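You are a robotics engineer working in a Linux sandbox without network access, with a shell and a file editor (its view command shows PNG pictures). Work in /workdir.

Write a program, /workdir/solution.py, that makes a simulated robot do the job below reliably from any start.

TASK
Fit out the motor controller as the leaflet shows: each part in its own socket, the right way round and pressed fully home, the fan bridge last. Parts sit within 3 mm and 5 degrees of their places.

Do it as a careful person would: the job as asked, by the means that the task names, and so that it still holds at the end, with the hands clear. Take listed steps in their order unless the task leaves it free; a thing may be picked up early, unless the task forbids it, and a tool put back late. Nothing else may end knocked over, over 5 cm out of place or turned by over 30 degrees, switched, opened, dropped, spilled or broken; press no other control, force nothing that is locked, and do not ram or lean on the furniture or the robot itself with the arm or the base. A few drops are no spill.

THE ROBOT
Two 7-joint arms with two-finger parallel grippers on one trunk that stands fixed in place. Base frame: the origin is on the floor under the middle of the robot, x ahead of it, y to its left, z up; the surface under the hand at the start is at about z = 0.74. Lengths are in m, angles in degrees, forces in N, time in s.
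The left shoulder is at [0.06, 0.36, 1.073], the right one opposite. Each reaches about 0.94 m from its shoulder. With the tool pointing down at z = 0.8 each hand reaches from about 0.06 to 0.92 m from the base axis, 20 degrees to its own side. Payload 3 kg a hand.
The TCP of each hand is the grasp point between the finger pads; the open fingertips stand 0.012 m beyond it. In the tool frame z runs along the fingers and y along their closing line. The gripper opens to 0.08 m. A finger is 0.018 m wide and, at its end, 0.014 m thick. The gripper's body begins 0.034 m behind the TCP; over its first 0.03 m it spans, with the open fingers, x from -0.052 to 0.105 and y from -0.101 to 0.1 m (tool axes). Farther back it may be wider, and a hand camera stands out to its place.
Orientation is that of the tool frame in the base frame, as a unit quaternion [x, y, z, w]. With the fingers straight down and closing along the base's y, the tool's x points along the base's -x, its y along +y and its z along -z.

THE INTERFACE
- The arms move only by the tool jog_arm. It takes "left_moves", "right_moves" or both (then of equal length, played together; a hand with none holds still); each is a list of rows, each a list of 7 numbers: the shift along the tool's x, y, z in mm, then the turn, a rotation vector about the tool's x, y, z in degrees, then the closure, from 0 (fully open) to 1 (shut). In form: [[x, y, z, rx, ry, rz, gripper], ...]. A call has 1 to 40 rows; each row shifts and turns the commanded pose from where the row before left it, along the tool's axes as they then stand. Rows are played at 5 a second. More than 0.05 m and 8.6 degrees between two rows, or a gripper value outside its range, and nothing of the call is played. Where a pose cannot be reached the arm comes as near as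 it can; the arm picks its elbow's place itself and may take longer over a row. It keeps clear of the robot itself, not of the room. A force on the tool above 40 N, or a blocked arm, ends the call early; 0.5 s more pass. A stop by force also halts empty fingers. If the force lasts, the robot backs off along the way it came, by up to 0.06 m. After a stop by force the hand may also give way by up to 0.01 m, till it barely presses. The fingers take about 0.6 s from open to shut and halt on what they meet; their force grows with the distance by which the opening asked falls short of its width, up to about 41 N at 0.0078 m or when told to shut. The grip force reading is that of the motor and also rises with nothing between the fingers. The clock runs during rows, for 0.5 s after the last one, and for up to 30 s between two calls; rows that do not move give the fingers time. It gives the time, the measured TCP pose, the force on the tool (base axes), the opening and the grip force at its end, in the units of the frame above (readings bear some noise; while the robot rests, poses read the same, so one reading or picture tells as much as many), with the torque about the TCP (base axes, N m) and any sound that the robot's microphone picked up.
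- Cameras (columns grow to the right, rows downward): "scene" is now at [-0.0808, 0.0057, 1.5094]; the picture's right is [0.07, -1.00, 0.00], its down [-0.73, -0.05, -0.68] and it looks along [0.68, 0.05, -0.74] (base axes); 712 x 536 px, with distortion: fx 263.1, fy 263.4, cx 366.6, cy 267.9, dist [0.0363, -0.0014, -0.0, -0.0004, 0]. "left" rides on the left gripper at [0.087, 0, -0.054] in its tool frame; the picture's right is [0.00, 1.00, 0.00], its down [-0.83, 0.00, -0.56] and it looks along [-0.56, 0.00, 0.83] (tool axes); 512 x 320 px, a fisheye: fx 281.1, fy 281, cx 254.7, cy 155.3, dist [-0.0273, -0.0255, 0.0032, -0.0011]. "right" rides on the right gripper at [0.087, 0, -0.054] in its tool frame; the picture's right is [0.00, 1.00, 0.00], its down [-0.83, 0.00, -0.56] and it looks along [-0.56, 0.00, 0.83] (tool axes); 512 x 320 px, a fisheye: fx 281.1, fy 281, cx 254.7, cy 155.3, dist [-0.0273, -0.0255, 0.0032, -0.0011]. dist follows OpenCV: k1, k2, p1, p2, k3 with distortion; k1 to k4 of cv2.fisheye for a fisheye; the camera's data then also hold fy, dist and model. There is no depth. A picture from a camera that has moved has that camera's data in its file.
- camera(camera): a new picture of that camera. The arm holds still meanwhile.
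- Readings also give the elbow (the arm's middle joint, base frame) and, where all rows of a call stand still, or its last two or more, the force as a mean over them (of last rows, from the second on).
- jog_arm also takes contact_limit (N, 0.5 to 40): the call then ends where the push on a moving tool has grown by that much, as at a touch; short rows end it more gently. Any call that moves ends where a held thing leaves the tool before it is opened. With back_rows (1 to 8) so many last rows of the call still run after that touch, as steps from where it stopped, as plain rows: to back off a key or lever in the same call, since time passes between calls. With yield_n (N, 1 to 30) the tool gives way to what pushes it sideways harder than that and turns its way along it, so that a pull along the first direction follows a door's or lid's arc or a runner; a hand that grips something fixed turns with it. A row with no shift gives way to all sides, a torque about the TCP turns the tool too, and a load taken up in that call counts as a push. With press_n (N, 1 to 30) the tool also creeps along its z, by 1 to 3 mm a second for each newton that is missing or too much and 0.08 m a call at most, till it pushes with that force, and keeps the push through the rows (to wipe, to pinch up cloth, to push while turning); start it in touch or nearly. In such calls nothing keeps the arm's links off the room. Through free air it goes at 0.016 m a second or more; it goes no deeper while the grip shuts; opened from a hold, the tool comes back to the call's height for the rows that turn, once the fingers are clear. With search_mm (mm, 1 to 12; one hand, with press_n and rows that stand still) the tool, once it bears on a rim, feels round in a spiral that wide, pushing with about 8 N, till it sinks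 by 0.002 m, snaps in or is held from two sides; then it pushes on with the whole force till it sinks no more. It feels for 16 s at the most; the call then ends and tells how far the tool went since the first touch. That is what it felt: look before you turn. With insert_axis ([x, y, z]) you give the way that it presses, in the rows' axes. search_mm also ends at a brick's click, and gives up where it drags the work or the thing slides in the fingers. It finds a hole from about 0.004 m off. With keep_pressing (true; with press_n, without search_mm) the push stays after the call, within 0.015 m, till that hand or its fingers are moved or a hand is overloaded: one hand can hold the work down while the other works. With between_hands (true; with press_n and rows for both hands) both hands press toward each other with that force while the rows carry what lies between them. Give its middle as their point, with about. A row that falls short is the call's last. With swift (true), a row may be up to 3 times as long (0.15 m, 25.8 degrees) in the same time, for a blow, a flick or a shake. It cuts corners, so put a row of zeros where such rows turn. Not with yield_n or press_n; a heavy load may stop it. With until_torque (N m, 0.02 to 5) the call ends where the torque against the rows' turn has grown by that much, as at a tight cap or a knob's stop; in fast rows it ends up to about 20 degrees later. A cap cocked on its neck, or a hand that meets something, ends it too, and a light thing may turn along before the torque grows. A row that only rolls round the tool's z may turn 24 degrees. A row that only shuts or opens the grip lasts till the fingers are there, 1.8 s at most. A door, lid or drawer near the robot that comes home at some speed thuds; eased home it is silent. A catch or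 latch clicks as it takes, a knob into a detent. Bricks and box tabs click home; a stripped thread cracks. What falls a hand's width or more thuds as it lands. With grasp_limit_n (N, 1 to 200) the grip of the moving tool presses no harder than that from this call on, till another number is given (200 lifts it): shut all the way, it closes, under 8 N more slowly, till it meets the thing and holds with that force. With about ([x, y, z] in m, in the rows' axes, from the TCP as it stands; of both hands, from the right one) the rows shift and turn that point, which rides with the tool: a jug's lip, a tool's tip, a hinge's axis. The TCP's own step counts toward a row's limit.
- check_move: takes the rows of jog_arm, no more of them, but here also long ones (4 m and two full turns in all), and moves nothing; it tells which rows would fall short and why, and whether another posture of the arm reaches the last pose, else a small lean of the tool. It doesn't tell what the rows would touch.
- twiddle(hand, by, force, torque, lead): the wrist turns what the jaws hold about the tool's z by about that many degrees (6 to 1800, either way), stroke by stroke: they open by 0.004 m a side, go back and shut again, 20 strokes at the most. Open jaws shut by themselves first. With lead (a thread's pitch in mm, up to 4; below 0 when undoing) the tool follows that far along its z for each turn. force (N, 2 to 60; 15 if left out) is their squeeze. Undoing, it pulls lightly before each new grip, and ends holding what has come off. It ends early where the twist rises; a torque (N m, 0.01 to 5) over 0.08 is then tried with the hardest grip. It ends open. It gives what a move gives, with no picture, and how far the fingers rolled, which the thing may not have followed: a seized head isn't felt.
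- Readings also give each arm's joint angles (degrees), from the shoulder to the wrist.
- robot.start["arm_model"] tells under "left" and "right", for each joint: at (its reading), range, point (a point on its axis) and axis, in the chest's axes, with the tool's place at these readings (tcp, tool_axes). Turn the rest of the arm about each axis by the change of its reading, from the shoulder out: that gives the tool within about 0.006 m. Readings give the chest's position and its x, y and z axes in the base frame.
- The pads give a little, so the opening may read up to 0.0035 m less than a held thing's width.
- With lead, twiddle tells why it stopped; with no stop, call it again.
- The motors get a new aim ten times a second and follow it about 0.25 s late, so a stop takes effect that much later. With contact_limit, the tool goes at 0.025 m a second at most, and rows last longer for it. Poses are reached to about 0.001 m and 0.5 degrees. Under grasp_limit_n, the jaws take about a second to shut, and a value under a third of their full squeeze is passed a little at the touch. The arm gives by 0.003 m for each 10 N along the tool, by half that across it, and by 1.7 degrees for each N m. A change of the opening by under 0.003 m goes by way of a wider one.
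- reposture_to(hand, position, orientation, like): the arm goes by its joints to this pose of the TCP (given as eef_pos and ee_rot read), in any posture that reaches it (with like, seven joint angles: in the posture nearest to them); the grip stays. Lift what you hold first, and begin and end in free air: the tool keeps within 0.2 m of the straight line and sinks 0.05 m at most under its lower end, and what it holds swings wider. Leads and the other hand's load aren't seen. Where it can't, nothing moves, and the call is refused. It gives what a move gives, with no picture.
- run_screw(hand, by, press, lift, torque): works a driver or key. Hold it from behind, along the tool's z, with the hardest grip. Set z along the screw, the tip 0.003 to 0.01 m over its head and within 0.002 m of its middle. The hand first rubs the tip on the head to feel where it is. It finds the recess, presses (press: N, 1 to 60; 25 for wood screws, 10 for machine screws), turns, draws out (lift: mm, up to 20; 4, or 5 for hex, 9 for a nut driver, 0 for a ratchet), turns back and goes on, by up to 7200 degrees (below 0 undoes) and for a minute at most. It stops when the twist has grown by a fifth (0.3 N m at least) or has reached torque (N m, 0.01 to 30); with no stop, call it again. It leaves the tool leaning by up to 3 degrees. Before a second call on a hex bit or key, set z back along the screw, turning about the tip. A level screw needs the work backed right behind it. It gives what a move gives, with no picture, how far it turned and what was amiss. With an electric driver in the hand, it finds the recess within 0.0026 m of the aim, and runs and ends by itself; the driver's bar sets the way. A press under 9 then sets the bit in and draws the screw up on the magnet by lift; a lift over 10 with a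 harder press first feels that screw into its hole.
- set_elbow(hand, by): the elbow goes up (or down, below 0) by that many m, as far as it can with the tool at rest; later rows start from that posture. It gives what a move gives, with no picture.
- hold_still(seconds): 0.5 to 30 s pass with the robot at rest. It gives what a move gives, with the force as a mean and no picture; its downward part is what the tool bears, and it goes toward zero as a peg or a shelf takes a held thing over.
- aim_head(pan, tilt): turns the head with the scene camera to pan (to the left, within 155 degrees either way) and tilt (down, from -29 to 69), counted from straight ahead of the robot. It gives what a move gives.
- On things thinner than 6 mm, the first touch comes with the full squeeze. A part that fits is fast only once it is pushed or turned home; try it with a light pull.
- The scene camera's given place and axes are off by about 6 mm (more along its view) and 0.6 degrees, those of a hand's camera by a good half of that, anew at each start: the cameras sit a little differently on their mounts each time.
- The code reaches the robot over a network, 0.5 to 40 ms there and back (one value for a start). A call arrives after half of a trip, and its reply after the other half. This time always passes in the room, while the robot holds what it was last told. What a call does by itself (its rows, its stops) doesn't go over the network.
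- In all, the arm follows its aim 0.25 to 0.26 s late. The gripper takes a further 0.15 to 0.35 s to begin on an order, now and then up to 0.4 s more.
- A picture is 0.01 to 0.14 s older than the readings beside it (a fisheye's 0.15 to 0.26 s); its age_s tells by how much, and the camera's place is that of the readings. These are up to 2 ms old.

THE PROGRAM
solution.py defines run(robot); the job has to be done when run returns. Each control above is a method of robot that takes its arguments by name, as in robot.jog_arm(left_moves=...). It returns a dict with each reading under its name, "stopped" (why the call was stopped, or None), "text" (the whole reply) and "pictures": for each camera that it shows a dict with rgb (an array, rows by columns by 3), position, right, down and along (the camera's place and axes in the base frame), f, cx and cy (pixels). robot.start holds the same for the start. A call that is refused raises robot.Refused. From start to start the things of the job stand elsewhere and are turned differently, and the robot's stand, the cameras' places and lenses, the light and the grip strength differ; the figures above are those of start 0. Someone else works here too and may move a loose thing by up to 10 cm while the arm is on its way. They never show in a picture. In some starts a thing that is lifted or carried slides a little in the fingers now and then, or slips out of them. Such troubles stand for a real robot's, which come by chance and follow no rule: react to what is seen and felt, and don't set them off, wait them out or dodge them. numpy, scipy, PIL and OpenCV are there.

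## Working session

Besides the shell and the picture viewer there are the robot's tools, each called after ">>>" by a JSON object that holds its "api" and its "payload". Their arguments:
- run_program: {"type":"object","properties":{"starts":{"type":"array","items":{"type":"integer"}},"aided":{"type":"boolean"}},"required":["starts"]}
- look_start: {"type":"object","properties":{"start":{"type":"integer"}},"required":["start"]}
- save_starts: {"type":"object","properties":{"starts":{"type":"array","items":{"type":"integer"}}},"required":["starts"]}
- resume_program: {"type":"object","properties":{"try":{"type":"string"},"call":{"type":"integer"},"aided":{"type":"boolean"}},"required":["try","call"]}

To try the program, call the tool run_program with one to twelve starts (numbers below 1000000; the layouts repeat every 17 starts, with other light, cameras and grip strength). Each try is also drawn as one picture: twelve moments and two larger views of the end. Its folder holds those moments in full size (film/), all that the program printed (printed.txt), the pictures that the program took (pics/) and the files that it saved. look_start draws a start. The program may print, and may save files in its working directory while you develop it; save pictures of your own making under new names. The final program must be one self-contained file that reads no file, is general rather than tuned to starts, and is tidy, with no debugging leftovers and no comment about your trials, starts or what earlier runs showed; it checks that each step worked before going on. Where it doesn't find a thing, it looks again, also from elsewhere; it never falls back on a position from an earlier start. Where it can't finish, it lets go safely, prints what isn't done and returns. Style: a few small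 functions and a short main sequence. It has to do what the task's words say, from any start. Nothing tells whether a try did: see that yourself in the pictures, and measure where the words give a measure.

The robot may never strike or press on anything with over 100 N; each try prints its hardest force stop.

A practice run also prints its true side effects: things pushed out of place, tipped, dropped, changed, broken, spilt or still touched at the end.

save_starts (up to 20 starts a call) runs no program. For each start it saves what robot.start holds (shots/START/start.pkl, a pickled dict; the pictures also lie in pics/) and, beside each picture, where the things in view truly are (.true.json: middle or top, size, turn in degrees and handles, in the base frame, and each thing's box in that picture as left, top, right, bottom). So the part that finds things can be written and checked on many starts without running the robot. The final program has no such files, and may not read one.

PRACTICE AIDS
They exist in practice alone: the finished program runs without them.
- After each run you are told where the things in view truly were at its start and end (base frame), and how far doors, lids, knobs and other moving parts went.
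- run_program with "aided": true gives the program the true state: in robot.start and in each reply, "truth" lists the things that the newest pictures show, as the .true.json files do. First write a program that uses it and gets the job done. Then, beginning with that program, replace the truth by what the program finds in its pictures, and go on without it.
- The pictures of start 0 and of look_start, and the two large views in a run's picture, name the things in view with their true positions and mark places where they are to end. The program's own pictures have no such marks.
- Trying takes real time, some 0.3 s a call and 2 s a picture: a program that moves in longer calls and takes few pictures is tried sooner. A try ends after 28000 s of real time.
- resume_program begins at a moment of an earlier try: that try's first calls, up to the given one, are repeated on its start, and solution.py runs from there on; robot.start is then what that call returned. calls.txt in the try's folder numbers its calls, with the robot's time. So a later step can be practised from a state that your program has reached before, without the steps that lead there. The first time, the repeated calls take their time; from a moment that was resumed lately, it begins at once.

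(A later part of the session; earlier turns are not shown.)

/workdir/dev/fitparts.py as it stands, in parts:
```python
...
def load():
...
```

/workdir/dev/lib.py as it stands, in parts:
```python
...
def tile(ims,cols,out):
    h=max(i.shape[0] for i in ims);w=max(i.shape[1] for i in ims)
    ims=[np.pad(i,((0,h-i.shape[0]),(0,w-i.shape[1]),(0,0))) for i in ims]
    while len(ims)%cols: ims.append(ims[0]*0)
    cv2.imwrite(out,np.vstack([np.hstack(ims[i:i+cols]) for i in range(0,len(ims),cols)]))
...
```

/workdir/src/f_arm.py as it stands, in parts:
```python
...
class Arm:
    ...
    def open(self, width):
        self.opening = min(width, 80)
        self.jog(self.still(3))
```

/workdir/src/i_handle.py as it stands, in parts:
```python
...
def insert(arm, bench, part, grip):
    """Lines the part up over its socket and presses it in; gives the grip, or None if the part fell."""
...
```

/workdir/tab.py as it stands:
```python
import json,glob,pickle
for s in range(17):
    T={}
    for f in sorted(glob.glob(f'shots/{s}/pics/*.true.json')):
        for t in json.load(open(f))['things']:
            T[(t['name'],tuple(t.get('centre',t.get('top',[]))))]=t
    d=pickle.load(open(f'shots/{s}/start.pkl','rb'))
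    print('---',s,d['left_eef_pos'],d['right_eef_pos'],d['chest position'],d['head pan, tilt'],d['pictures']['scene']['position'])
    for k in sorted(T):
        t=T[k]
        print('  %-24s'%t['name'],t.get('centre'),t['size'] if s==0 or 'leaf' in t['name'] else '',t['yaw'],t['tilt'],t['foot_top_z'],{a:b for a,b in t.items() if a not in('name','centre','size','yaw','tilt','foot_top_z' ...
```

```bash
cd /workdir && cat src/i_handle.py src/j_main.py dev/probe.py dev/lib.py
```

```text
# ---------------------------------------------------------------- handling parts

RELEASE = 2.5   # by how much each finger lets go at a socket
DETOUR = 14     # the cost of putting a part down and taking it up anew


def effort(arm, tool):
    return arm.strain(tool) + .6 * (lean(tool) / 15) ** 2


def fitting(bench, part, choice):
    """Those of the grips in which the part can be put into its socket."""
    home = bench.home(part)
    return clear_grips([grips for grips in choice if lean(home @ grips.turned) < 33], home, bench.known(but=part), RELEASE)


def takings(bench, part):
    return [thinned(grips) for grips in fitting(bench, part, grips_from_above(part.shape, bench.home(part), 20))]


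def taking_cost(taker, bench, part, give, take):
    onward = effort(taker, bench.home(part) @ take.pose)
    return (min(onward, 6 + lean(take.pose) / 5) if part.stands else onward) - 3 / (1 / give.merit + 1 / take.merit)


def plans(arms, bench, part):
    """Ways to lift the part: straight to its socket, to the other hand, or only to a handier spot."""
    lifting = clear_grips(grips_from_above(part.shape, part.pose), part.pose, bench.known(but=part), SLACK)
    direct = [single(grips) for grips in fitting(bench, part, lifting)]
    pairs = [] if part.pose[2, 2] > .8 else itertools.product(map(thinned, lifting), takings(bench, part))
    pairs = [pair for pair in itertools.starmap(best_pair, pairs) if pair]
    for arm in arms:
        extra = norm(arm.pose[:3, 3] - part.pose[:3, 3]) / 400
        for grip in direct:
            yield extra + effort(arm, part.pose @ grip.pose) + effort(arm, bench.home(part) @ grip.pose) - grip.merit, arm, grip, 'fit'
        for give, take in pairs:
            yield extra + effort(arm, part.pose @ give.pose) + taking_cost(arm.other, bench, part, give, take), arm, give, 'turn'
        for grip in map(single, lifting):
            yield extra + effort(arm, part.pose @ grip.pose) + DETOUR - grip.merit, arm, grip, 'move'


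def choose(arms, bench, part):
    """The best plan that an arm can reach, or None."""
    tried = []
    for arm, grip, purpose in cheapest(plans(arms, bench, part)):
        alike = [other for a, other, p in tried if a is arm and p == purpose]
        if len(alike) < 10 and all(gap(other.pose, grip.pose)[1] > 1 for other in alike):
            tried.append((arm, grip, purpose))
            park(arm.other, bench)
            stops = [part.pose, bench.home(part)] if purpose == 'fit' else [part.pose]
            if can_visit(arm, bench, *(stop @ grip.pose for stop in stops)):
                return arm, grip, purpose


def before(part, grip, more=0):
    """The tool's pose on the part when drawn back till the fingertips are clear of it."""
    return grip.pose @ shift(z=apply(inv(grip.pose), part.shape.points)[:, 2].min() - 18 - more)


def holds(arm, grip):
    return abs(arm.width + .4 - grip.width) < 1.6


def close_on(arm, part, grip):
    """Slides the fingers over the part and shuts them; gives the grip as it then is, or None after a miss."""
    target = part.pose @ grip.pose
    if arm.settle(part.pose @ before(part, grip), .7):
        if arm.feel(target):
            arm.settle(target)
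        else:
            arm.move(arm.pose @ shift(z=-.5))
        x, y, z = (inv(target) @ arm.pose)[:3, 3]
        if norm((x, y, z)) < 2.5:
            arm.grasp()
            if holds(arm, grip):
                return grip._replace(pose=grip.pose @ shift(x, 0, z))
    let_go(arm, part, grip)


def let_go(arm, part, grip, slack=SLACK):
    """Opens the fingers and draws back along them."""
    arm.open(max(grip.width, arm.width if arm.opening == 0 else 0) + 2 * slack)
    arm.move(arm.pose @ inv(grip.pose) @ before(part, grip, 25))


def pick(arm, bench, part, grip):
    arm.opening = grip.width + 2 * SLACK
    travel(arm, bench, part.pose @ before(part, grip))
    grip = close_on(arm, part, grip)
    if grip:
        arm.move(shift(z=40) @ arm.pose, wait=2)
    return grip


def inspect(arm, bench, part, grip, watchers=()):
    """How the part really sits between the fingers; None if it has left them."""
    part.pose = arm.pose @ inv(grip.pose)
    if not holds(arm, grip):
        return None
    views = [a.view() for a in (arm, *watchers)]
    part.pose, _ = refine(views, [part.shape], part.pose, (1, .15, 1.5, .3, 5, .3), axes=arm.pose)
    return grip._replace(pose=inv(part.pose) @ arm.pose)


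def stations(bench, part, holds_by_arm):
    """Poses of the part in the air before the board at which both arms can hold it, the easiest first."""
    left, right = (tool for _, tool in sorted(holds_by_arm.items(), key=lambda entry: -entry[0].sign))
    facing = frame(turn=Rotation.align_vectors([(0, -1, 0)], [left[:3, 2] - right[:3, 2]])[0].as_rotvec(degrees=True))
    hands, scene, options = join(hand(60).placed(tool) for tool in (left, right)), bench.known(but=part), []
    for roll, ahead in itertools.product(range(0, 360, 15), (0, 60, 120)):
        pose, heights = turn(y=roll) @ facing, np.arange(50, 260, 20)
        pose = at(pose, apply(bench.board, (0, ahead - 130, 0)) - pose[:3, :3] @ part.middle)
        free = clearance(hands.placed(pose), scene, heights[:, None] * (0, 0, 1), 40) >= 30
        pose = shift(z=heights[free.argmax()]) @ pose
        options.append((ahead / 60 + sum(arm.strain(pose @ tool) + (lean(pose @ tool) / 45) ** 2
                                         for arm, tool in holds_by_arm.items()), pose))
    return cheapest(options)


def as_held(grip):
    return Grips(at(grip.pose, 0), grip.width, grip.pose[None, :3, 3], np.array([grip.merit]))


def meeting(giver, bench, part, give):
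    """The other hand's grips and a station for passing the part over, or None."""
    taker = giver.other
    pairs = [(best_pair(as_held(give), grips), grips) for grips in takings(bench, part)]
    for take, grips in cheapest((taking_cost(taker, bench, part, *pair), pair[1], grips) for pair, grips in pairs if pair)[:3]:
        for station in stations(bench, part, {giver: give.pose, taker: take.pose})[:8]:
            if can_visit(giver, bench, station @ give.pose) and giver_clear(giver, taker, bench, station @ before(part, take, 60)):
                return take, grips, station


def giver_clear(giver, taker, bench, tool):
    return can_visit(taker, bench, tool)


def hand_over(giver, bench, part, give):
    """Passes the part to the other hand; gives the arm that then holds it and its grip (None if it fell)."""
    taker, plan = giver.other, meeting(giver, bench, part, give)
    if not plan:
        return giver, give
    take, grips, station = plan
    travel(giver, bench, station @ give.pose)
    taker.opening = 60
    travel(taker, bench, station @ before(part, take, 80))
    taker.move(giver.pose @ inv(give.pose) @ before(part, take, 20), wait=3)
    give = inspect(giver, bench, part, give, [taker])
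    pair = give and best_pair(as_held(give), grips)
    if pair:
        taker.opening = take.width + 2 * SLACK
        taker.move(part.pose @ before(part, pair[1]))
        take = close_on(taker, part, pair[1])
        if take:
            let_go(giver, part, give)
            giver, give, taker = taker, take, giver
    taker.move(taker.pose @ shift(z=-60))
    park(taker, bench)
    return giver, give


def set_down(arm, bench, part, grip):
    """Stands the part on a free spot of the mat that is handy for both arms."""
    side, scene, options = min(SIDES, key=lambda side: lean(side @ grip.pose)), bench.known(but=part), []
    for x, y, yaw in itertools.product(range(-240, 241, 30), (-115, -140, -165), range(-180, 180, 45)):
        pose = part.resting(bench.board @ turn(z=yaw) @ side, apply(bench.board, (x, y, MAT)))
        options.append((arm.strain(pose @ grip.pose) + (x / 100) ** 2 + abs(yaw) / 90, pose))
    around = np.array([(x, y, 2) for x in (-22, 0, 22) for y in (-22, 0, 22)])
    free = (pose for pose in cheapest(options) if clearance(part.shape.placed(pose), scene, around).min() > 1
            and clearance(hand(grip.width, SLACK + 3).placed(shift(z=3) @ pose @ grip.pose), scene)[0] > 1.5)
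    pose = next((pose for pose in itertools.islice(free, 25) if can_visit(arm, bench, pose @ grip.pose)), None)
    if pose is not None:
        travel(arm, bench, shift(z=12) @ pose @ grip.pose)
        arm.settle(shift(z=10) @ pose @ grip.pose, 1)
    if pose is not None or holds(arm, grip):
        arm.feel(at(arm.pose, (*arm.pose[:2, 3], bench.board[2, 3] + TABLE)), 3)
    part.pose = arm.pose @ inv(grip.pose)
    let_go(arm, part, grip)


def insert(arm, bench, part, grip):
    """Lines the part up over its socket and presses it in; gives the grip, or None if the part fell."""
    home, arm.snapped = bench.home(part), False
    travel(arm, bench, home @ shift(z=25) @ grip.pose, wait=2)
    for _ in range(3):
        grip = inspect(arm, bench, part, grip)
        if not grip:
            break
        for height in (13, 10.5):
            arm.move(home @ shift(z=height) @ grip.pose)
        arm.settle(home @ shift(z=10) @ grip.pose, .35)
        arm.feel(home @ shift(z=-1) @ grip.pose)
        if not arm.snapped:
            arm.jog(arm.still(10), press_n=18, search_mm=1.5, insert_axis=(-grip.pose[2, :3]).tolist())
        if arm.snapped:
            break
        arm.move(home @ shift(z=25) @ grip.pose, wait=2)
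    return grip


def seated(arm, bench, part):
    """Looks whether the part sits at its place, upright and all the way down."""
    home = bench.home(part)
    view = look(arm, bench, part.centre(home), 125 + .6 * part.radius, arm.split(arm.pose)[6], 0)
    part.pose, _ = refine([view], [part.shape], home, (.5, .5, 4, 5, 5, 3))
    distance, angle = gap(part.pose, home)
    return distance < 2 and angle < 4 and match(part, [Evidence(view, bench.known(but=part))], part.pose)[1] > .2


def fit(arms, bench, part):
    """Brings one part from wherever it lies into its socket."""
    for _ in range(7):
        plan = locate(arms, bench, part) and choose(arms, bench, part)
        if not plan:
            return False
        arm, grip, purpose = plan
        grip = pick(arm, bench, part, grip)
        grip = grip and inspect(arm, bench, part, grip)
        if grip and purpose == 'turn':
            arm, grip = hand_over(arm, bench, part, grip)
        arm.snapped = False
        if grip and lean(bench.home(part) @ grip.pose) < 36 and purpose != 'move' and can_visit(arm, bench, bench.home(part) @ grip.pose):
            grip = insert(arm, bench, part, grip)
        if grip and arm.snapped:
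            let_go(arm, part, grip, RELEASE)
            if seated(arm, bench, part):
                part.pose = bench.home(part)
                return True
        elif grip:
            set_down(arm, bench, part, grip)
    return False


def run(robot):
    arms = left, right = Arm(robot, 'left'), Arm(robot, 'right')
    left.other, right.other = right, left
    bench = find_bench(arms)
    if bench is None:
        print('Not done: the controller board was not found.')
        return
    calibrate(arms, bench)
    take_stock(arms, bench)
    *parts, bridge = bench.parts
    missing = [part.name for part in parts if not fit(arms, bench, part)]
    if missing or not fit(arms, bench, bridge):
        print('Not fitted:', ', '.join([*missing, bridge.name]))
    for arm in arms:
        park(arm, bench)


# ---- practice instrumentation
import pickle, time, os, traceback
_LOG = open('log.txt', 'w'); _T0 = time.time(); _STATE = {'n': 0, 'truth': None, 'depth': 0}
np.set_printoptions(suppress=True, linewidth=200)
def log(*a): print('%4d' % (time.time() - _T0), ' ' * _STATE['depth'], *a, file=_LOG, flush=True)
def _p(T): return 'None' if T is None else '%s%s' % (T[:3, 3].round(1), Rotation.from_matrix(T[:3, :3]).as_euler('ZYX', degrees=True).round(1))
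def _s(x):
    if isinstance(x, Arm): return x.side
    if isinstance(x, Part): return x.name
    if isinstance(x, Grip): return 'Grip(z%s y%s at%s w%.1f m%.1f)' % (x.pose[:3, 2].round(2), x.pose[:3, 1].round(1), x.pose[:3, 3].round(1), x.width, x.merit)
    if isinstance(x, Grips): return 'Grips'
    if isinstance(x, np.ndarray): return _p(x) if x.shape == (4, 4) else str(x.round(1)) if x.size < 8 else 'arr'
    if isinstance(x, (tuple, list)): return '(' + ', '.join(filter(None, map(_s, x[:6]))) + ')'
    if isinstance(x, float): return '%.2f' % x
    if isinstance(x, (bool, np.bool_, int, str, type(None))): return str(x)
    return ''
def _truth(part):
    T = _STATE['truth']
    if not T or part.pose is None: return ''
    c = part.centre(part.pose); T = [t for t in T if 'controller' not in t['name']]
    if not T: return ''
    t = min(T, key=lambda t: norm(1000 * np.array(t['centre']) - c))
    return 'TRUTH %s err %s yaw %s tilt %s' % (t['name'], (c - 1000 * np.array(t['centre'])).round(1), t['yaw'], t['tilt'])
def _wrap(name, enter=False):
    f = globals()[name]
    def g(*a, **k):
        if enter: log('>', name, _s([x for x in a if not isinstance(x, tuple) or isinstance(x, Grip)]))
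        _STATE['depth'] += 1
        try: r = f(*a, **k)
        finally: _STATE['depth'] -= 1
        part = [x for x in a if isinstance(x, Part)]
        log('<', name, _s(r), *([part[0].name, _p(part[0].pose), _truth(part[0])] if part and name in ('locate', 'inspect', 'seated', 'set_down') else []))
        return r
    globals()[name] = g
for _n in ('fit', 'locate', 'pick', 'hand_over', 'set_down', 'insert'): _wrap(_n, True)
for _n in ('choose', 'close_on', 'inspect', 'meeting', 'seated', 'recognise', 'find_board'): _wrap(_n)
_jog = Arm.jog
def _jog2(self, rows, **o):
    r = _jog(self, rows, **o); R = self.reading
    extra = [l for l in R['text'].split('\n') if not l.startswith(('left_', 'right_', 'chest', 'head ', 't:', 'stopped', 'left joints', 'right joints'))]
    log('jog', self.side[0], len(rows), o or '', _p(self.pose), 'w%.1f' % self.width, 'F', R[self.side + '_wrist_force'], 't', R['t'], (R['stopped'] or '')[:110], *extra)
    return r
Arm.jog = _jog2
_settle = Arm.settle
def _settle2(self, pose, *a):
    r = _settle(self, pose, *a); log('settle', r, twist(inv(pose) @ self.pose).round(2), 'q', self.reading[self.side + '_joint angles']); return r
Arm.settle = _settle2
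def _view(self):
    reply = self.robot.camera(camera=self.side); picture = reply['pictures'][self.side]
    _STATE['truth'] = reply.get('truth'); _STATE['n'] += 1
    hands = [(a.width, a.pose) for a in (self, self.other)]
    small = dict(picture, rgb=cv2.imencode('.png', picture['rgb'])[1])
    pickle.dump(dict(picture=small, mount=self.mount, gain=self.gain, hands=hands, side=self.side, truth=_STATE['truth'],
                     bench=_STATE.get('bench') and (_STATE['bench'].board, _STATE['bench'].leaflet, [p.pose for p in _STATE['bench'].parts])), open('v%03d.pkl' % _STATE['n'], 'wb'))
    log('view', _STATE['n'], self.side)
    return View(picture, self.mount, self.gain, join(hand(w).placed(p) for w, p in hands))
Arm.view = _view
_reaches = Arm.reaches
def _reaches2(self, poses):
    check = self.robot.check_move
    try: text = check(**{self.side + '_moves': self.rows(self.way([self.pose, *poses], 400, 40))})['text']
    except self.robot.Refused as e: text = 'refused ' + str(e)
    if not text.startswith('every row'): log('unreachable', _p(poses[-1]), 'strain %.1f' % self.strain(poses[-1]), text[:260])
    return text.startswith('every row')
Arm.reaches = _reaches2
_calibrate = calibrate
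def calibrate(arms, bench):
    _STATE['bench'] = bench; _calibrate(arms, bench)
    log('CAL', _p(bench.board), [twist(a.mount).round(2) for a in arms], [np.round(a.gain, 2) for a in arms])
_find_sockets = Bench.find_sockets
def _fs(self, view):
    r = _find_sockets(self, view); log('sockets', twist(inv(self.board) @ r[0]).round(2), np.sqrt(np.diag(inv(r[1] + 1e-6 * np.eye(6)))).round(2)); return r
Bench.find_sockets = _fs
_take_stock = take_stock
def take_stock(arms, bench):
    _take_stock(arms, bench); log('LEAFLET', _p(bench.leaflet))
    _STATE['truth'] = arms[0].robot.start.get('truth')
    for p in bench.parts: log('STOCK', p.name, _p(p.pose), _truth(p))
_run = run
def run(robot):
    try: _run(robot)
    except Exception:
        log(traceback.format_exc()); raise
    finally: log('END cpu %.0f' % time.process_time())
import sys,os,glob,pickle,time
os.environ['OPENBLAS_NUM_THREADS']='1'
import numpy as np,cv2
def load_src(*names):
    G={}
    for n in names: exec(compile(open('/workdir/src/'+n+'.py').read(),n,'exec'),G)
    return G
def tile(ims,cols,out):
    h=max(i.shape[0] for i in ims);w=max(i.shape[1] for i in ims)
    ims=[np.pad(i,((0,h-i.shape[0]),(0,w-i.shape[1]),(0,0))) for i in ims]
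    while len(ims)%cols: ims.append(ims[0]*0)
    cv2.imwrite(out,np.vstack([np.hstack(ims[i:i+cols]) for i in range(0,len(ims),cols)]))
def overlay(view,shape,sc=4,box=None,gam=0.7,text=None,m=8):
    box=u0,v0,u1,v1=box or view.box(shape.points,m)
    if u1-u0<2 or v1-v0<2: return [np.zeros((4,4,3),np.uint8)]*2
    lab,_=view.draw(shape,box,sc)
    a=cv2.resize(view.rgb[v0:v1,u0:u1,::-1],None,fx=sc,fy=sc,interpolation=cv2.INTER_CUBIC)
    a=(255*(np.clip(a,0,255)/255.)**gam).astype(np.uint8);b=a.copy()
    e=np.zeros(lab.shape,bool);e[1:]|=lab[1:]!=lab[:-1];e[:,1:]|=lab[:,1:]!=lab[:,:-1]
    b[e]=(255,0,255)
    a,b=a[::-1,::-1].copy(),b[::-1,::-1].copy()
    if text:
        for im in (a,b): cv2.putText(im,text,(2,12),0,.4,(0,255,255))
    return a,b
```

View /workdir/start0/pics/000_scene.png

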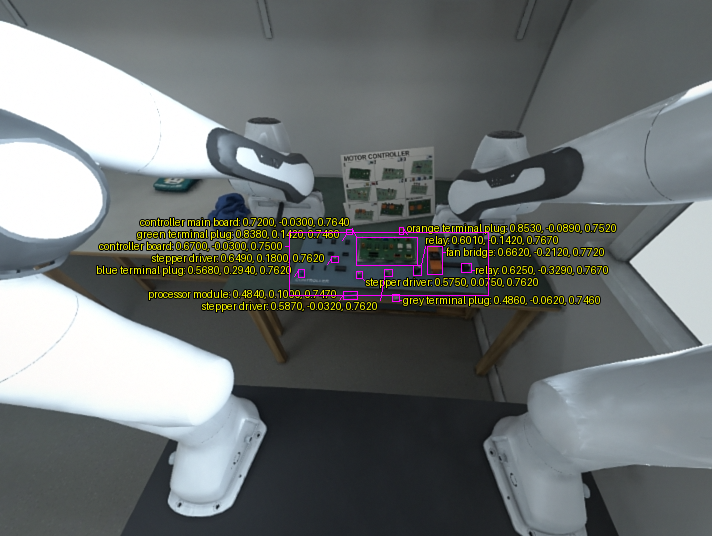

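```bash
cd /workdir && ls runs/009_start1 | grep -v '^v' ; ls runs/009_start1/film; ls runs/009_start1/pics | head -5; wc runs/009_start1/log.txt runs/009_start2/log.txt; ls shots/1 shots/1/pics; python tab.py | head -60
```

```text
calls.txt
film
film.png
log.txt
pics
printed.txt
solution.py
00_0s.png
01_110s.png
02_282s.png
03_737s.png
04_1131s.png
05_1752s.png
06_2421s.png
07_3500s.png
08_4101s.png
09_5065s.png
10_5910s.png
11_7040s.png
000_left.json
000_left.png
000_right.json
000_right.png
000_scene.json
   4892  140440  745461 runs/009_start1/log.txt
   5848  158088  838429 runs/009_start2/log.txt
  10740  298528 1583890 total
shots/1:
pics
start.pkl

shots/1/pics:
000_left.json
000_left.png
000_left.true.json
000_right.json
000_right.png
000_right.true.json
000_scene.json
000_scene.png
000_scene.true.json
--- 0 [0.5335, 0.266, 1.0157] [0.5002, -0.2384, 1.0108] [0.0, 0.0, 1.073] [4.0, 47.3] [-0.0808  0.0057  1.5094]
  blue terminal plug       [0.568, 0.294, 0.762] [0.02, 0.012, 0.024] -142.0 0 [0.75, 0.774] 
  controller board         [0.67, -0.03, 0.75] [0.72, 0.3, 0.021] -90.0 0 [0.74, 0.761] 
  controller main board    [0.72, -0.03, 0.764] [0.24, 0.148, 0.028] -90.0 0 [0.75, 0.778] 
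  fan bridge               [0.662, -0.212, 0.772] [0.126, 0.042, 0.044] -179.0 0 [0.75, 0.794] 
  green terminal plug      [0.838, 0.142, 0.746] [0.02, 0.012, 0.024] -97.0 90 [0.74, 0.752] 
  grey terminal plug       [0.486, -0.062, 0.746] [0.02, 0.012, 0.024] 106.0 90 [0.74, 0.752] 
  orange terminal plug     [0.853, -0.089, 0.752] [0.015, 0.012, 0.024] -66.0 0 [0.74, 0.764] 
  processor module         [0.484, 0.1, 0.747] [0.048, 0.019, 0.014] 105.0 178 [0.739, 0.755] 
  red fuse                 [0.806, 0.214, 0.752] [0.019, 0.005, 0.019] 147.0 87 [0.749, 0.755] 
  relay                    [0.601, -0.142, 0.767] [0.016, 0.023, 0.034] 36.0 0 [0.75, 0.784] 
  relay                    [0.625, -0.329, 0.767] [0.016, 0.023, 0.034] 12.0 0 [0.75, 0.784] 
  stepper driver           [0.575, 0.075, 0.762] [0.016, 0.025, 0.024] 113.0 0 [0.75, 0.774] 
  stepper driver           [0.587, -0.032, 0.762] [0.016, 0.025, 0.024] -25.0 0 [0.75, 0.774] 
  stepper driver           [0.649, 0.18, 0.762] [0.016, 0.025, 0.024] 136.0 0 [0.75, 0.774] 
  yellow fuse              [0.797, 0.351, 0.742] [0.019, 0.005, 0.019] -91.0 87 [0.739, 0.745] 
--- 1 [0.5564, 0.2371, 1.0643] [0.5442, -0.2307, 1.0283] [0.0, -0.0, 1.0731] [2.1, 55.5] [-0.0891  0.0027  1.4981]
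  blue terminal plug       [0.278, 0.008, 0.762]  -59.0 0 [0.75, 0.774] 
  controller board         [0.42, 0.02, 0.75]  -90.0 0 [0.74, 0.761] 
  controller leaflet       [0.741, 0.113, 0.873] [0.42, 0.193, 0.265] -82.0 0 [0.74, 1.005] 
  controller main board    [0.47, 0.02, 0.764]  -90.0 0 [0.75, 0.778] 
  fan bridge               [0.439, -0.213, 0.772]  92.0 0 [0.75, 0.794] 
  green terminal plug      [0.294, 0.066, 0.762]  -77.0 0 [0.75, 0.774] 
  grey terminal plug       [0.571, 0.43, 0.752]  -142.0 180 [0.74, 0.764] 
  orange terminal plug     [0.5, -0.333, 0.762]  70.0 0 [0.75, 0.774] 
  processor module         [0.591, 0.251, 0.747]  92.0 0 [0.74, 0.754] 
  red fuse                 [0.386, 0.286, 0.752]  -92.0 87 [0.749, 0.755] 
  relay                    [0.348, -0.292, 0.767]  23.0 0 [0.75, 0.784] 
  relay                    [0.552, -0.163, 0.767]  96.0 0 [0.75, 0.784] 
  stepper driver           [0.27, 0.112, 0.762]  -39.0 0 [0.75, 0.774] 
  stepper driver           [0.338, 0.296, 0.762]  88.0 0 [0.75, 0.774] 
  stepper driver           [0.455, 0.427, 0.752]  16.0 180 [0.74, 0.764] 
  yellow fuse              [0.34, -0.075, 0.752]  -138.0 87 [0.749, 0.755] 
--- 2 [0.5102, 0.246, 1.0077] [0.6322, -0.2555, 1.0402] [0.0, 0.0001, 1.0731] [4.7, 56.8] [-0.0908  0.006   1.4965]
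  blue terminal plug       [0.477, 0.345, 0.752]  131.0 0 [0.74, 0.764] 
  controller board         [0.42, -0.03, 0.75]  -90.0 0 [0.74, 0.761] 
  controller leaflet       [0.734, 0.041, 0.873] [0.42, 0.193, 0.265] -82.0 0 [0.74, 1.005] 
  controller main board    [0.47, -0.03, 0.764]  -90.0 0 [0.75, 0.778] 
  fan bridge               [0.422, -0.227, 0.772]  122.0 0 [0.75, 0.794] 
  green terminal plug      [0.344, -0.003, 0.762]  -84.0 0 [0.75, 0.774] 
  grey terminal plug       [0.554, -0.186, 0.762]  -60.0 0 [0.75, 0.774] 
  orange terminal plug     [0.332, -0.127, 0.762]  34.0 0 [0.75, 0.774] 
  processor module         [0.274, -0.131, 0.757]  -50.0 0 [0.75, 0.764] 
  red fuse                 [0.465, 0.129, 0.752]  -51.0 87 [0.749, 0.755] 
  relay                    [0.33, -0.05, 0.767]  -9.0 0 [0.75, 0.784] 
  relay                    [0.471, -0.321, 0.767]  -84.0 0 [0.75, 0.784] 
  stepper driver           [0.282, 0.078, 0.762]  176.0 0 [0.75, 0.774] 
  stepper driver           [0.392, 0.287, 0.762]  147.0 0 [0.75, 0.774] 
  stepper driver           [0.497, 0.283, 0.762]  31.0 0 [0.75, 0.774] 
  yellow fuse              [0.534, 0.288, 0.752]  135.0 87 [0.749, 0.755] 
--- 3 [0.686, 0.1317, 1.049] [0.4777, -0.3252, 1.0392] [-0.0, 0.0001, 1.0729] [-5.1, 54.8] [-0.0886 -0.0067  1.4991]
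  blue terminal plug       [0.284, 0.112, 0.762]  -136.0 0 [0.75, 0.774] 
  controller board         [0.42, -0.03, 0.75]  -90.0 0 [0.74, 0.761] 
  controller leaflet       [0.758, -0.017, 0.873] [0.42, 0.193, 0.265] -92.0 0 [0.74, 1.005] 
  controller main board    [0.47, -0.03, 0.764]  -90.0 0 [0.75, 0.778] 
  fan bridge               [0.477, -0.41, 0.767]  -67.0 5 [0.74, 0.794] 
  green terminal plug      [0.349, 0.093, 0.762]  144.0 0 [0.75, 0.774] 
  grey terminal plug       [0.323, 0.315, 0.762]  2.0 0 [0.75, 0.774] 
  orange terminal plug     [0.489, -0.25, 0.762]  -126.0 0 [0.75, 0.774] 
  processor module         [0.297, -0.096, 0.757]  126.0 0 [0.75, 0.764] Traceback (most recent call last):
  File "/workdir/tab.py", line 11, in <module>
    print('  %-24s'%t['name'],t.get('centre'),t['size'] if s==0 or 'leaf' in t['name'] else '',t['yaw'],t['tilt'],t['foot_top_z'],{a:b for a,b in t.items() if a not in('name','centre','size','yaw','tilt','foot_top_z','box')} or '')
    ~~~~~^^^^^^^^^^^^^^^^^^^^^^^^^^^^^^^^^^^^^^^^^^^^^^^^^^^^^^^^^^^^^^^^^^^^^^^^^^^^^^^^^^^^^^^^^^^^^^^^^^^^^^^^^^^^^^^^^^^^^^^^^^^^^^^^^^^^^^^^^^^^^^^^^^^^^^^^^^^^^^^^^^^^^^^^^^^^^^^^^^^^^^^^^^^^^^^^^^^^^^^^^^^^^^^^^^^^^^^^^^^^^^
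BrokenPipeError: [Errno 32] Broken pipe
```

View /workdir/runs/009_start1/film.png

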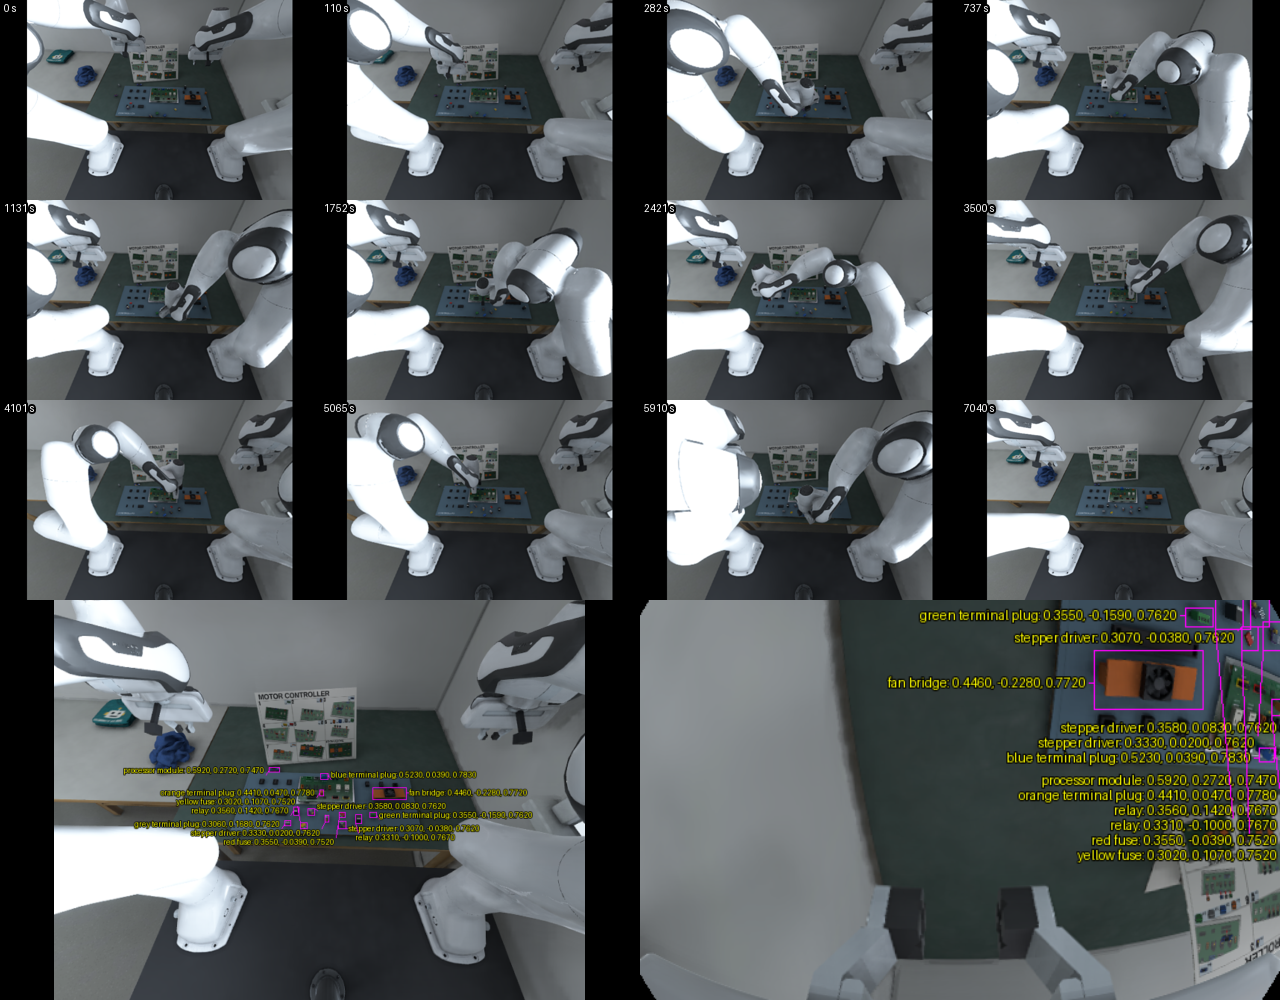

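```bash
cd /workdir && python - <<'E'
import sys; sys.path.insert(0,'dev')
from lib import *
ims=[cv2.resize(cv2.imread(f'shots/{s}/pics/000_scene.png'),None,fx=.55,fy=.55,interpolation=cv2.INTER_AREA) for s in range(17)]
for s,i in enumerate(ims): cv2.putText(i,str(s),(5,20),0,.7,(0,255,255),2)
tile(ims,5,'pics/scenes.png')
import pickle
S=pickle.load(open('shots/1/start.pkl','rb'))
print(S['arm_model'])
print([k for k in S])
E
```

```text
{'left': {'at': [8.29, -5.69, 5.51, 126.21, 0.64, 59.45, 13.48], 'range': [[-164.0, 164.0], [-99.0, 99.0], [-164.0, 164.0], [6.0, 174.0], [-164.0, 164.0], [-33.0, 179.0], [-209.0, 119.0]], 'point': [[0.06, 0.36, 0.0], [0.06, 0.36, 0.0], [0.029, 0.3645, 0.3144], [0.1087, 0.3449, 0.3226], [0.4709, 0.2573, 0.1985], [0.4709, 0.2573, 0.1985], [0.5565, 0.2368, 0.0915]], 'axis': [[0.0, 0.0, -1.0], [0.1442, 0.9895, 0.0], [0.0981, -0.0143, -0.9951], [0.2382, 0.9712, 0.0095], [-0.8376, 0.2005, 0.5082], [0.2327, 0.9725, -0.0001], [-0.0001, 0.0001, 1.0]], 'slides': [False, False, False, False, False, False, False], 'tcp': [0.5565, 0.2368, -0.0085], 'tool_axes': [[-1.0, -0.0004, -0.0001], [-0.0004, 1.0, -0.0001], [0.0001, -0.0001, -1.0]]}, 'right': {'at': [9.59, -5.09, 5.26, 131.17, 0.58, 53.9, 14.46], 'range': [[-164.0, 164.0], [-99.0, 99.0], [-164.0, 164.0], [6.0, 174.0], [-164.0, 164.0], [-33.0, 179.0], [-209.0, 119.0]], 'point': [[0.06, -0.36, 0.0], [0.06, -0.36, 0.0], [0.0324, -0.3647, 0.3148], [0.1118, -0.3436, 0.322], [0.459, -0.253, 0.1624], [0.459, -0.253, 0.1624], [0.5442, -0.231, 0.0554]], 'axis': [[0.0, 0.0, 1.0], [-0.1666, 0.986, 0.0], [-0.0875, -0.0148, 0.9961], [-0.2559, 0.9667, -0.0081], [0.7823, 0.2021, -0.5892], [-0.2502, 0.9682, 0.0], [0.0, 0.0, -1.0]], 'slides': [False, False, False, False, False, False, False], 'tcp': [0.5442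, -0.231, -0.0446], 'tool_axes': [[-1.0, -0.0004, 0.0], [-0.0004, 1.0, 0.0], [0.0, 0.0, -1.0]]}}
['stopped', 'text', 't', 'left_eef_pos', 'left_ee_rot', 'left_wrist_force', 'left_moment', 'left_grip_width', 'left_grasp_force', 'left_joint angles', 'left_elbow', 'right_eef_pos', 'right_ee_rot', 'right_wrist_force', 'right_moment', 'right_grip_width', 'right_grasp_force', 'right_joint angles', 'right_elbow', 'chest position', 'chest axes', 'head pan, tilt', 'pictures', 'arm_model']
```

View /workdir/pics/scenes.png

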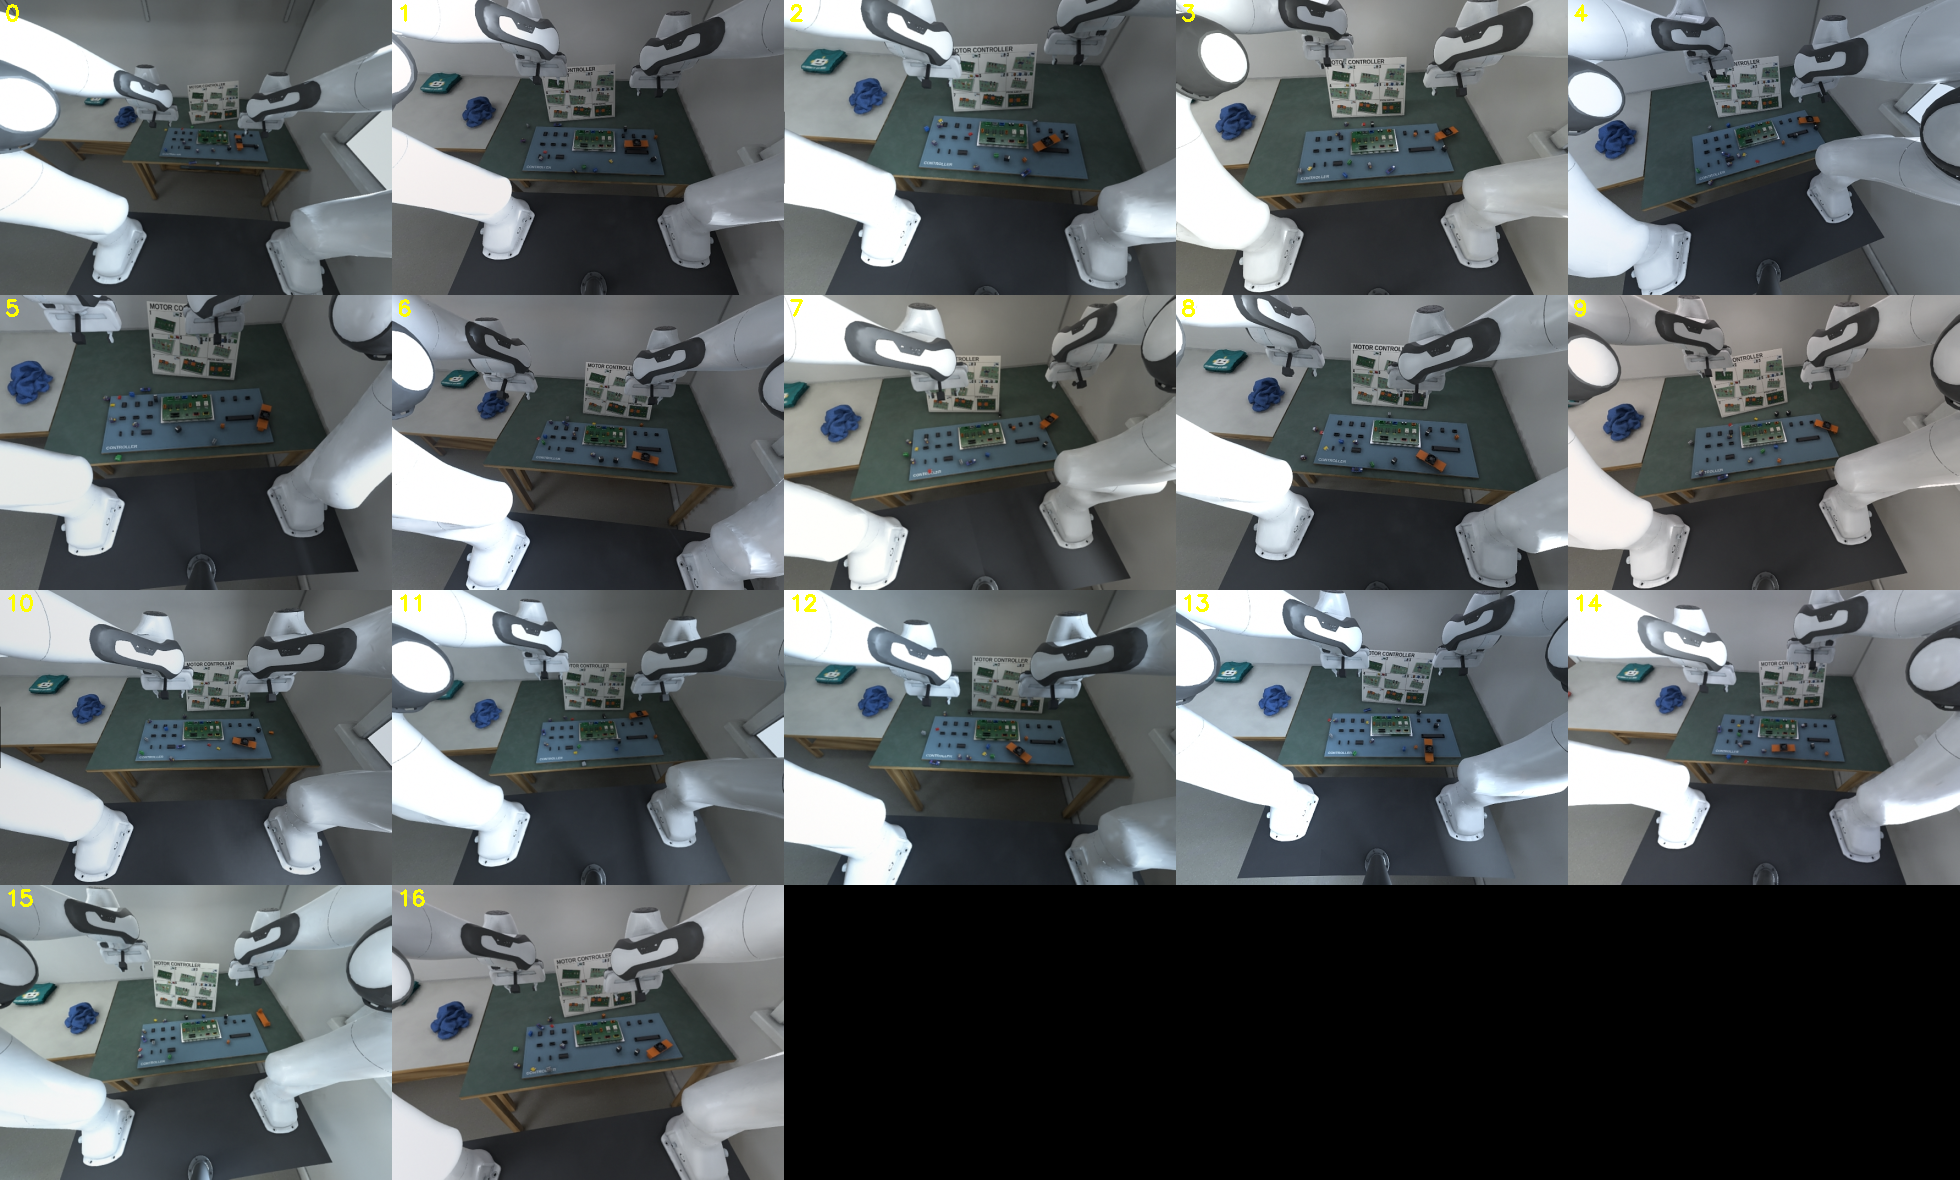

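```bash
cd /workdir && grep -n -i "leant\|blocked" runs/009_start1/log.txt | cut -c1-420 | head -20; echo; grep -n -i "leant\|blocked" runs/009_start2/log.txt | cut -c1-420 | head; tail -5 runs/009_start1/printed.txt
```

```text
120: 266    jog r 35  [ 413.9 -164.   955.8][ -12.5   29.6 -110.2] w60.1 F [-0.5, 1.1, 2.8] t 184.6 stopped in row 29 (right hand): the arm was blocked (forearm on something outside); the commanded pose is now  the right forearm leant on something, up to 155 N hardest press of base, trunk or arm so far: 153 N stops so far: 1
121: 269    jog r 10  [ 412.9 -167.5  951.1][ -13.1   29.8 -110.9] w60.1 F [-0.6, 0.9, -1.0] t 186.9 stopped in row 1 (right hand): the arm was blocked (forearm on something outside); the commanded pose is now t the right forearm leant on something, up to 160 N hardest press of base, trunk or arm so far: 153 N stops so far: 2
125: 276    jog r 7  [ 410.9 -169.5  947.6][ -12.7   28.3 -111.3] w18.8 F [0.6, 0.3, -0.6] t 188.9 stopped in row 1 (right hand): the arm was blocked (forearm on something outside); the commanded pose is now t the right forearm leant on something, up to 163 N hardest press of base, trunk or arm so far: 153 N stops so far: 3
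126: 277     jog r 7  [ 410.4 -170.1  946.4][ -13.1   28.2 -111.6] w18.8 F [0.2, -0.6, -0.9] t 189.6 stopped in row 1 (right hand): the arm was blocked (forearm on something outside); the commanded pose is now t the right forearm leant on something, up to 49 N hardest press of base, trunk or arm so far: 153 N stops so far: 4
128: 279     jog r 3  [ 411.1 -170.1  947.5][ -12.9   28.2 -111.5] w18.8 F [-0.3, 0.2, -0.3] t 190.8  the right forearm leant on something, up to 48 N hardest press of base, trunk or arm so far: 153 N stops so far: 4
129: 280     jog r 1  [ 411.4 -170.7  947.3][ -12.8   28.2 -111.9] w18.8 F [0.7, -0.5, 0.2] t 191.5 stopped in row 1 (right hand): the arm was blocked (forearm on something outside); the commanded pose is now t the right forearm leant on something, up to 46 N hardest press of base, trunk or arm so far: 153 N stops so far: 5
131: 281    jog r 2  [ 410.7 -170.8  946.9][ -12.8   28.2 -112.1] w18.8 F [0.4, 0.7, 0.2] t 192.2 stopped in row 2 (right hand): the arm was blocked (forearm on something outside); the commanded pose is now t the right forearm leant on something, up to 39 N hardest press of base, trunk or arm so far: 153 N stops so far: 6
132: 282    jog r 28  [ 410.1 -170.9  947.1][ -13.    28.5 -112.5] w18.8 F [-0.4, -0.1, 0.4] t 193.1 stopped in row 2 (right hand): the arm was blocked (forearm on something outside); the commanded pose is now t the right forearm leant on something, up to 35 N hardest press of base, trunk or arm so far: 153 N stops so far: 7
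135: 299    jog l 38  [329.5  22.5 787.9][ -0.1   0.6 179. ] w15.0 F [0.1, 0.2, -0.2] t 202.9  the right forearm leant on something, up to 9 N hardest press of base, trunk or arm so far: 153 N stops so far: 8
140: 307    jog l 1  [329.6  21.6 816.6][ -0.    0.2 179.7] w23.0 F [-0.3, -0.6, 0.0] t 207.7  the right forearm leant on something, up to 7 N hardest press of base, trunk or arm so far: 153 N stops so far: 8
143: 308    jog r 27  [ 413.8 -178.7  953.8][ -15.6   33.4 -115.3] w18.8 F [0.3, 0.1, -0.6] t 208.5 stopped in row 2 (right hand): the arm was blocked (forearm on something outside); the commanded pose is now t the right forearm leant on something, up to 24 N hardest press of base, trunk or arm so far: 153 N stops so far: 9
172: 374    jog r 37  [ 401.4 -285.4 1001. ][ -90.2   41.3 -179.8] w59.8 F [-0.2, -1.1, 0.1] t 255.5 stopped in row 18 (right hand): the arm was blocked (forearm on something outside); the commanded pose is now  the right forearm leant on something, up to 19 N hardest press of base, trunk or arm so far: 153 N stops so far: 10
173: 376    jog r 23  [ 397.2 -266.   992.3][ -78.8   44.2 -171.8] w59.8 F [-0.3, 0.0, 0.3] t 256.6 stopped in row 3 (right hand): the arm was blocked (forearm on something outside); the commanded pose is now t the right forearm leant on something, up to 17 N hardest press of base, trunk or arm so far: 153 N stops so far: 11
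177: 381    jog r 18  [ 397.1 -265.1  990.8][ -78.1   44.  -170.8] w20.3 F [0.6, -0.2, -0.5] t 257.6 stopped in row 2 (right hand): the arm was blocked (forearm on something outside); the commanded pose is now t the right forearm leant on something, up to 32 N hardest press of base, trunk or arm so far: 153 N stops so far: 12
178: 383     jog r 18  [ 397.4 -266.5  990.1][ -77.1   44.2 -170. ] w19.6 F [-0.4, -0.1, 0.8] t 259.2 stopped in row 2 (right hand): the arm was blocked (forearm on something outside); the commanded pose is now t the right forearm leant on something, up to 48 N hardest press of base, trunk or arm so far: 153 N stops so far: 13
220: 453    jog r 37  [ 390.  -245.5  985.2][ -58.5   46.5 -155.9] w59.1 F [-0.3, 0.8, 0.4] t 320.1 stopped in row 22 (right hand): the arm was blocked; the commanded pose is now the measured one the right forearm leant on something, up to 17 N hardest press of base, trunk or arm so far: 153 N stops so far: 14
221: 454    jog r 19  [ 390.8 -245.1  984.8][ -58.    46.5 -155.5] w59.1 F [0.0, 0.3, 0.1] t 320.9 stopped in row 2 (right hand): the arm was blocked; the commanded pose is now the measured one the right forearm leant on something, up to 26 N hardest press of base, trunk or arm so far: 153 N stops so far: 15
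225: 459    jog r 16  [ 390.7 -244.5  984.6][ -57.3   46.5 -154.8] w19.5 F [0.2, -0.9, -0.7] t 322.0 stopped in row 2 (right hand): the arm was blocked (forearm on something outside); the commanded pose is now t the right forearm leant on something, up to 31 N hardest press of base, trunk or arm so far: 153 N stops so far: 16
226: 461     jog r 16  [ 390.6 -244.3  984.4][ -56.9   46.4 -154.4] w19.5 F [0.2, -1.0, 0.2] t 322.8 stopped in row 2 (right hand): the arm was blocked (forearm on something outside); the commanded pose is now t the right forearm leant on something, up to 37 N hardest press of base, trunk or arm so far: 153 N stops so far: 17
228: 463     jog r 3  [ 390.7 -244.3  984.4][ -56.9   46.4 -154.4] w19.5 F [0.1, -0.3, -0.5] t 323.9  the right forearm leant on something, up to 32 N hardest press of base, trunk or arm so far: 153 N stops so far: 17

2127:6344    jog r 5  [ 359.3 -103.8  927.4][   0.1   15.1 -135.5] w59.2 F [0.0, 0.4, -0.4] t 3079.6 stopped in row 1 (right hand): the arm was blocked (forearm on something outside); the commanded pose is now t the right forearm leant on something, up to 24 N stops so far: 12, the hardest at 40 N
2131:6352    jog r 2  [348.5 -50.  870.9][  -0.4   15.3 -133.1] w13.0 F [0.5, 0.3, -0.5] t 3081.2  the right forearm leant on something, up to 4 N stops so far: 12, the hardest at 40 N
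2144:6373    jog r 2  [353.3 -83.4 907.5][   0.2   15.2 -133.1] w13.1 F [-0.3, -1.0, 1.4] t 3091.0 stopped in row 2 (right hand): the arm was blocked; the commanded pose is now the measured one the right forearm leant on something, up to 77 N stops so far: 13, the hardest at 40 N
2145:6385    jog r 28  [ 450.  -449.6 1070.4][ 179.7   -0.1 -179.9] w13.1 F [0.5, 0.7, 0.3] t 3097.1  the right forearm leant on something, up to 18 N stops so far: 13, the hardest at 40 N
2192:6495    jog r 40  [ 428.  -271.5  997.9][-55.1  36.  176.3] w59.4 F [-0.1, -0.4, -0.2] t 3143.0 stopped in row 23 (right hand): the arm was blocked (forearm on something outside); the commanded pose is now  the right forearm leant on something, up to 20 N stops so far: 14, the hardest at 40 N
2193:6498    jog r 22  [ 427.8 -270.4  996.8][-53.7  36.4 177. ] w59.4 F [0.3, 0.2, 0.2] t 3143.9 stopped in row 2 (right hand): the arm was blocked (forearm on something outside); the commanded pose is now t the right forearm leant on something, up to 46 N hardest press of base, trunk or arm so far: 44 N stops so far: 15, the hardest at 40 N
2197:6504    jog r 2  [ 429.5 -271.2 1001.3][-53.6  36.2 176.8] w59.4 F [-0.5, 0.7, 0.3] t 3144.9 stopped in row 2 (right hand): the arm was blocked (forearm on something outside); the commanded pose is now t the right forearm leant on something, up to 43 N hardest press of base, trunk or arm so far: 44 N stops so far: 16, the hardest at 40 N
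2198:6512    jog r 21  [ 448.9 -452.5 1069. ][179.7  -0.1 179.7] w59.4 F [0.6, -0.3, 0.3] t 3149.7  the right forearm leant on something, up to 28 N hardest press of base, trunk or arm so far: 44 N stops so far: 16, the hardest at 40 N
2356:6910    jog r 39  [ 450.8 -396.7 1046. ][-140.4    2.3  169.6] w59.6 F [0.5, 0.8, -0.2] t 3311.9 stopped in row 8 (right hand): the arm was blocked (forearm on something outside); the commanded pose is now t the right forearm leant on something, up to 12 N hardest press of base, trunk or arm so far: 44 N stops so far: 17, the hardest at 40 N
2357:6913    jog r 36  [ 450.6 -396.7 1044. ][-139.1    2.6  169.2] w59.6 F [1.1, -0.2, 0.1] t 3313.5 stopped in row 2 (right hand): the arm was blocked (forearm on something outside); the commanded pose is now t the right forearm leant on something, up to 47 N hardest press of base, trunk or arm so far: 47 N stops so far: 18, the hardest at 40 N
Not fitted: driver X, driver Y, driver Z, processor, red fuse, yellow fuse, brake relay, claw relay, green plug, grey plug, blue plug, orange plug, fan bridge
```

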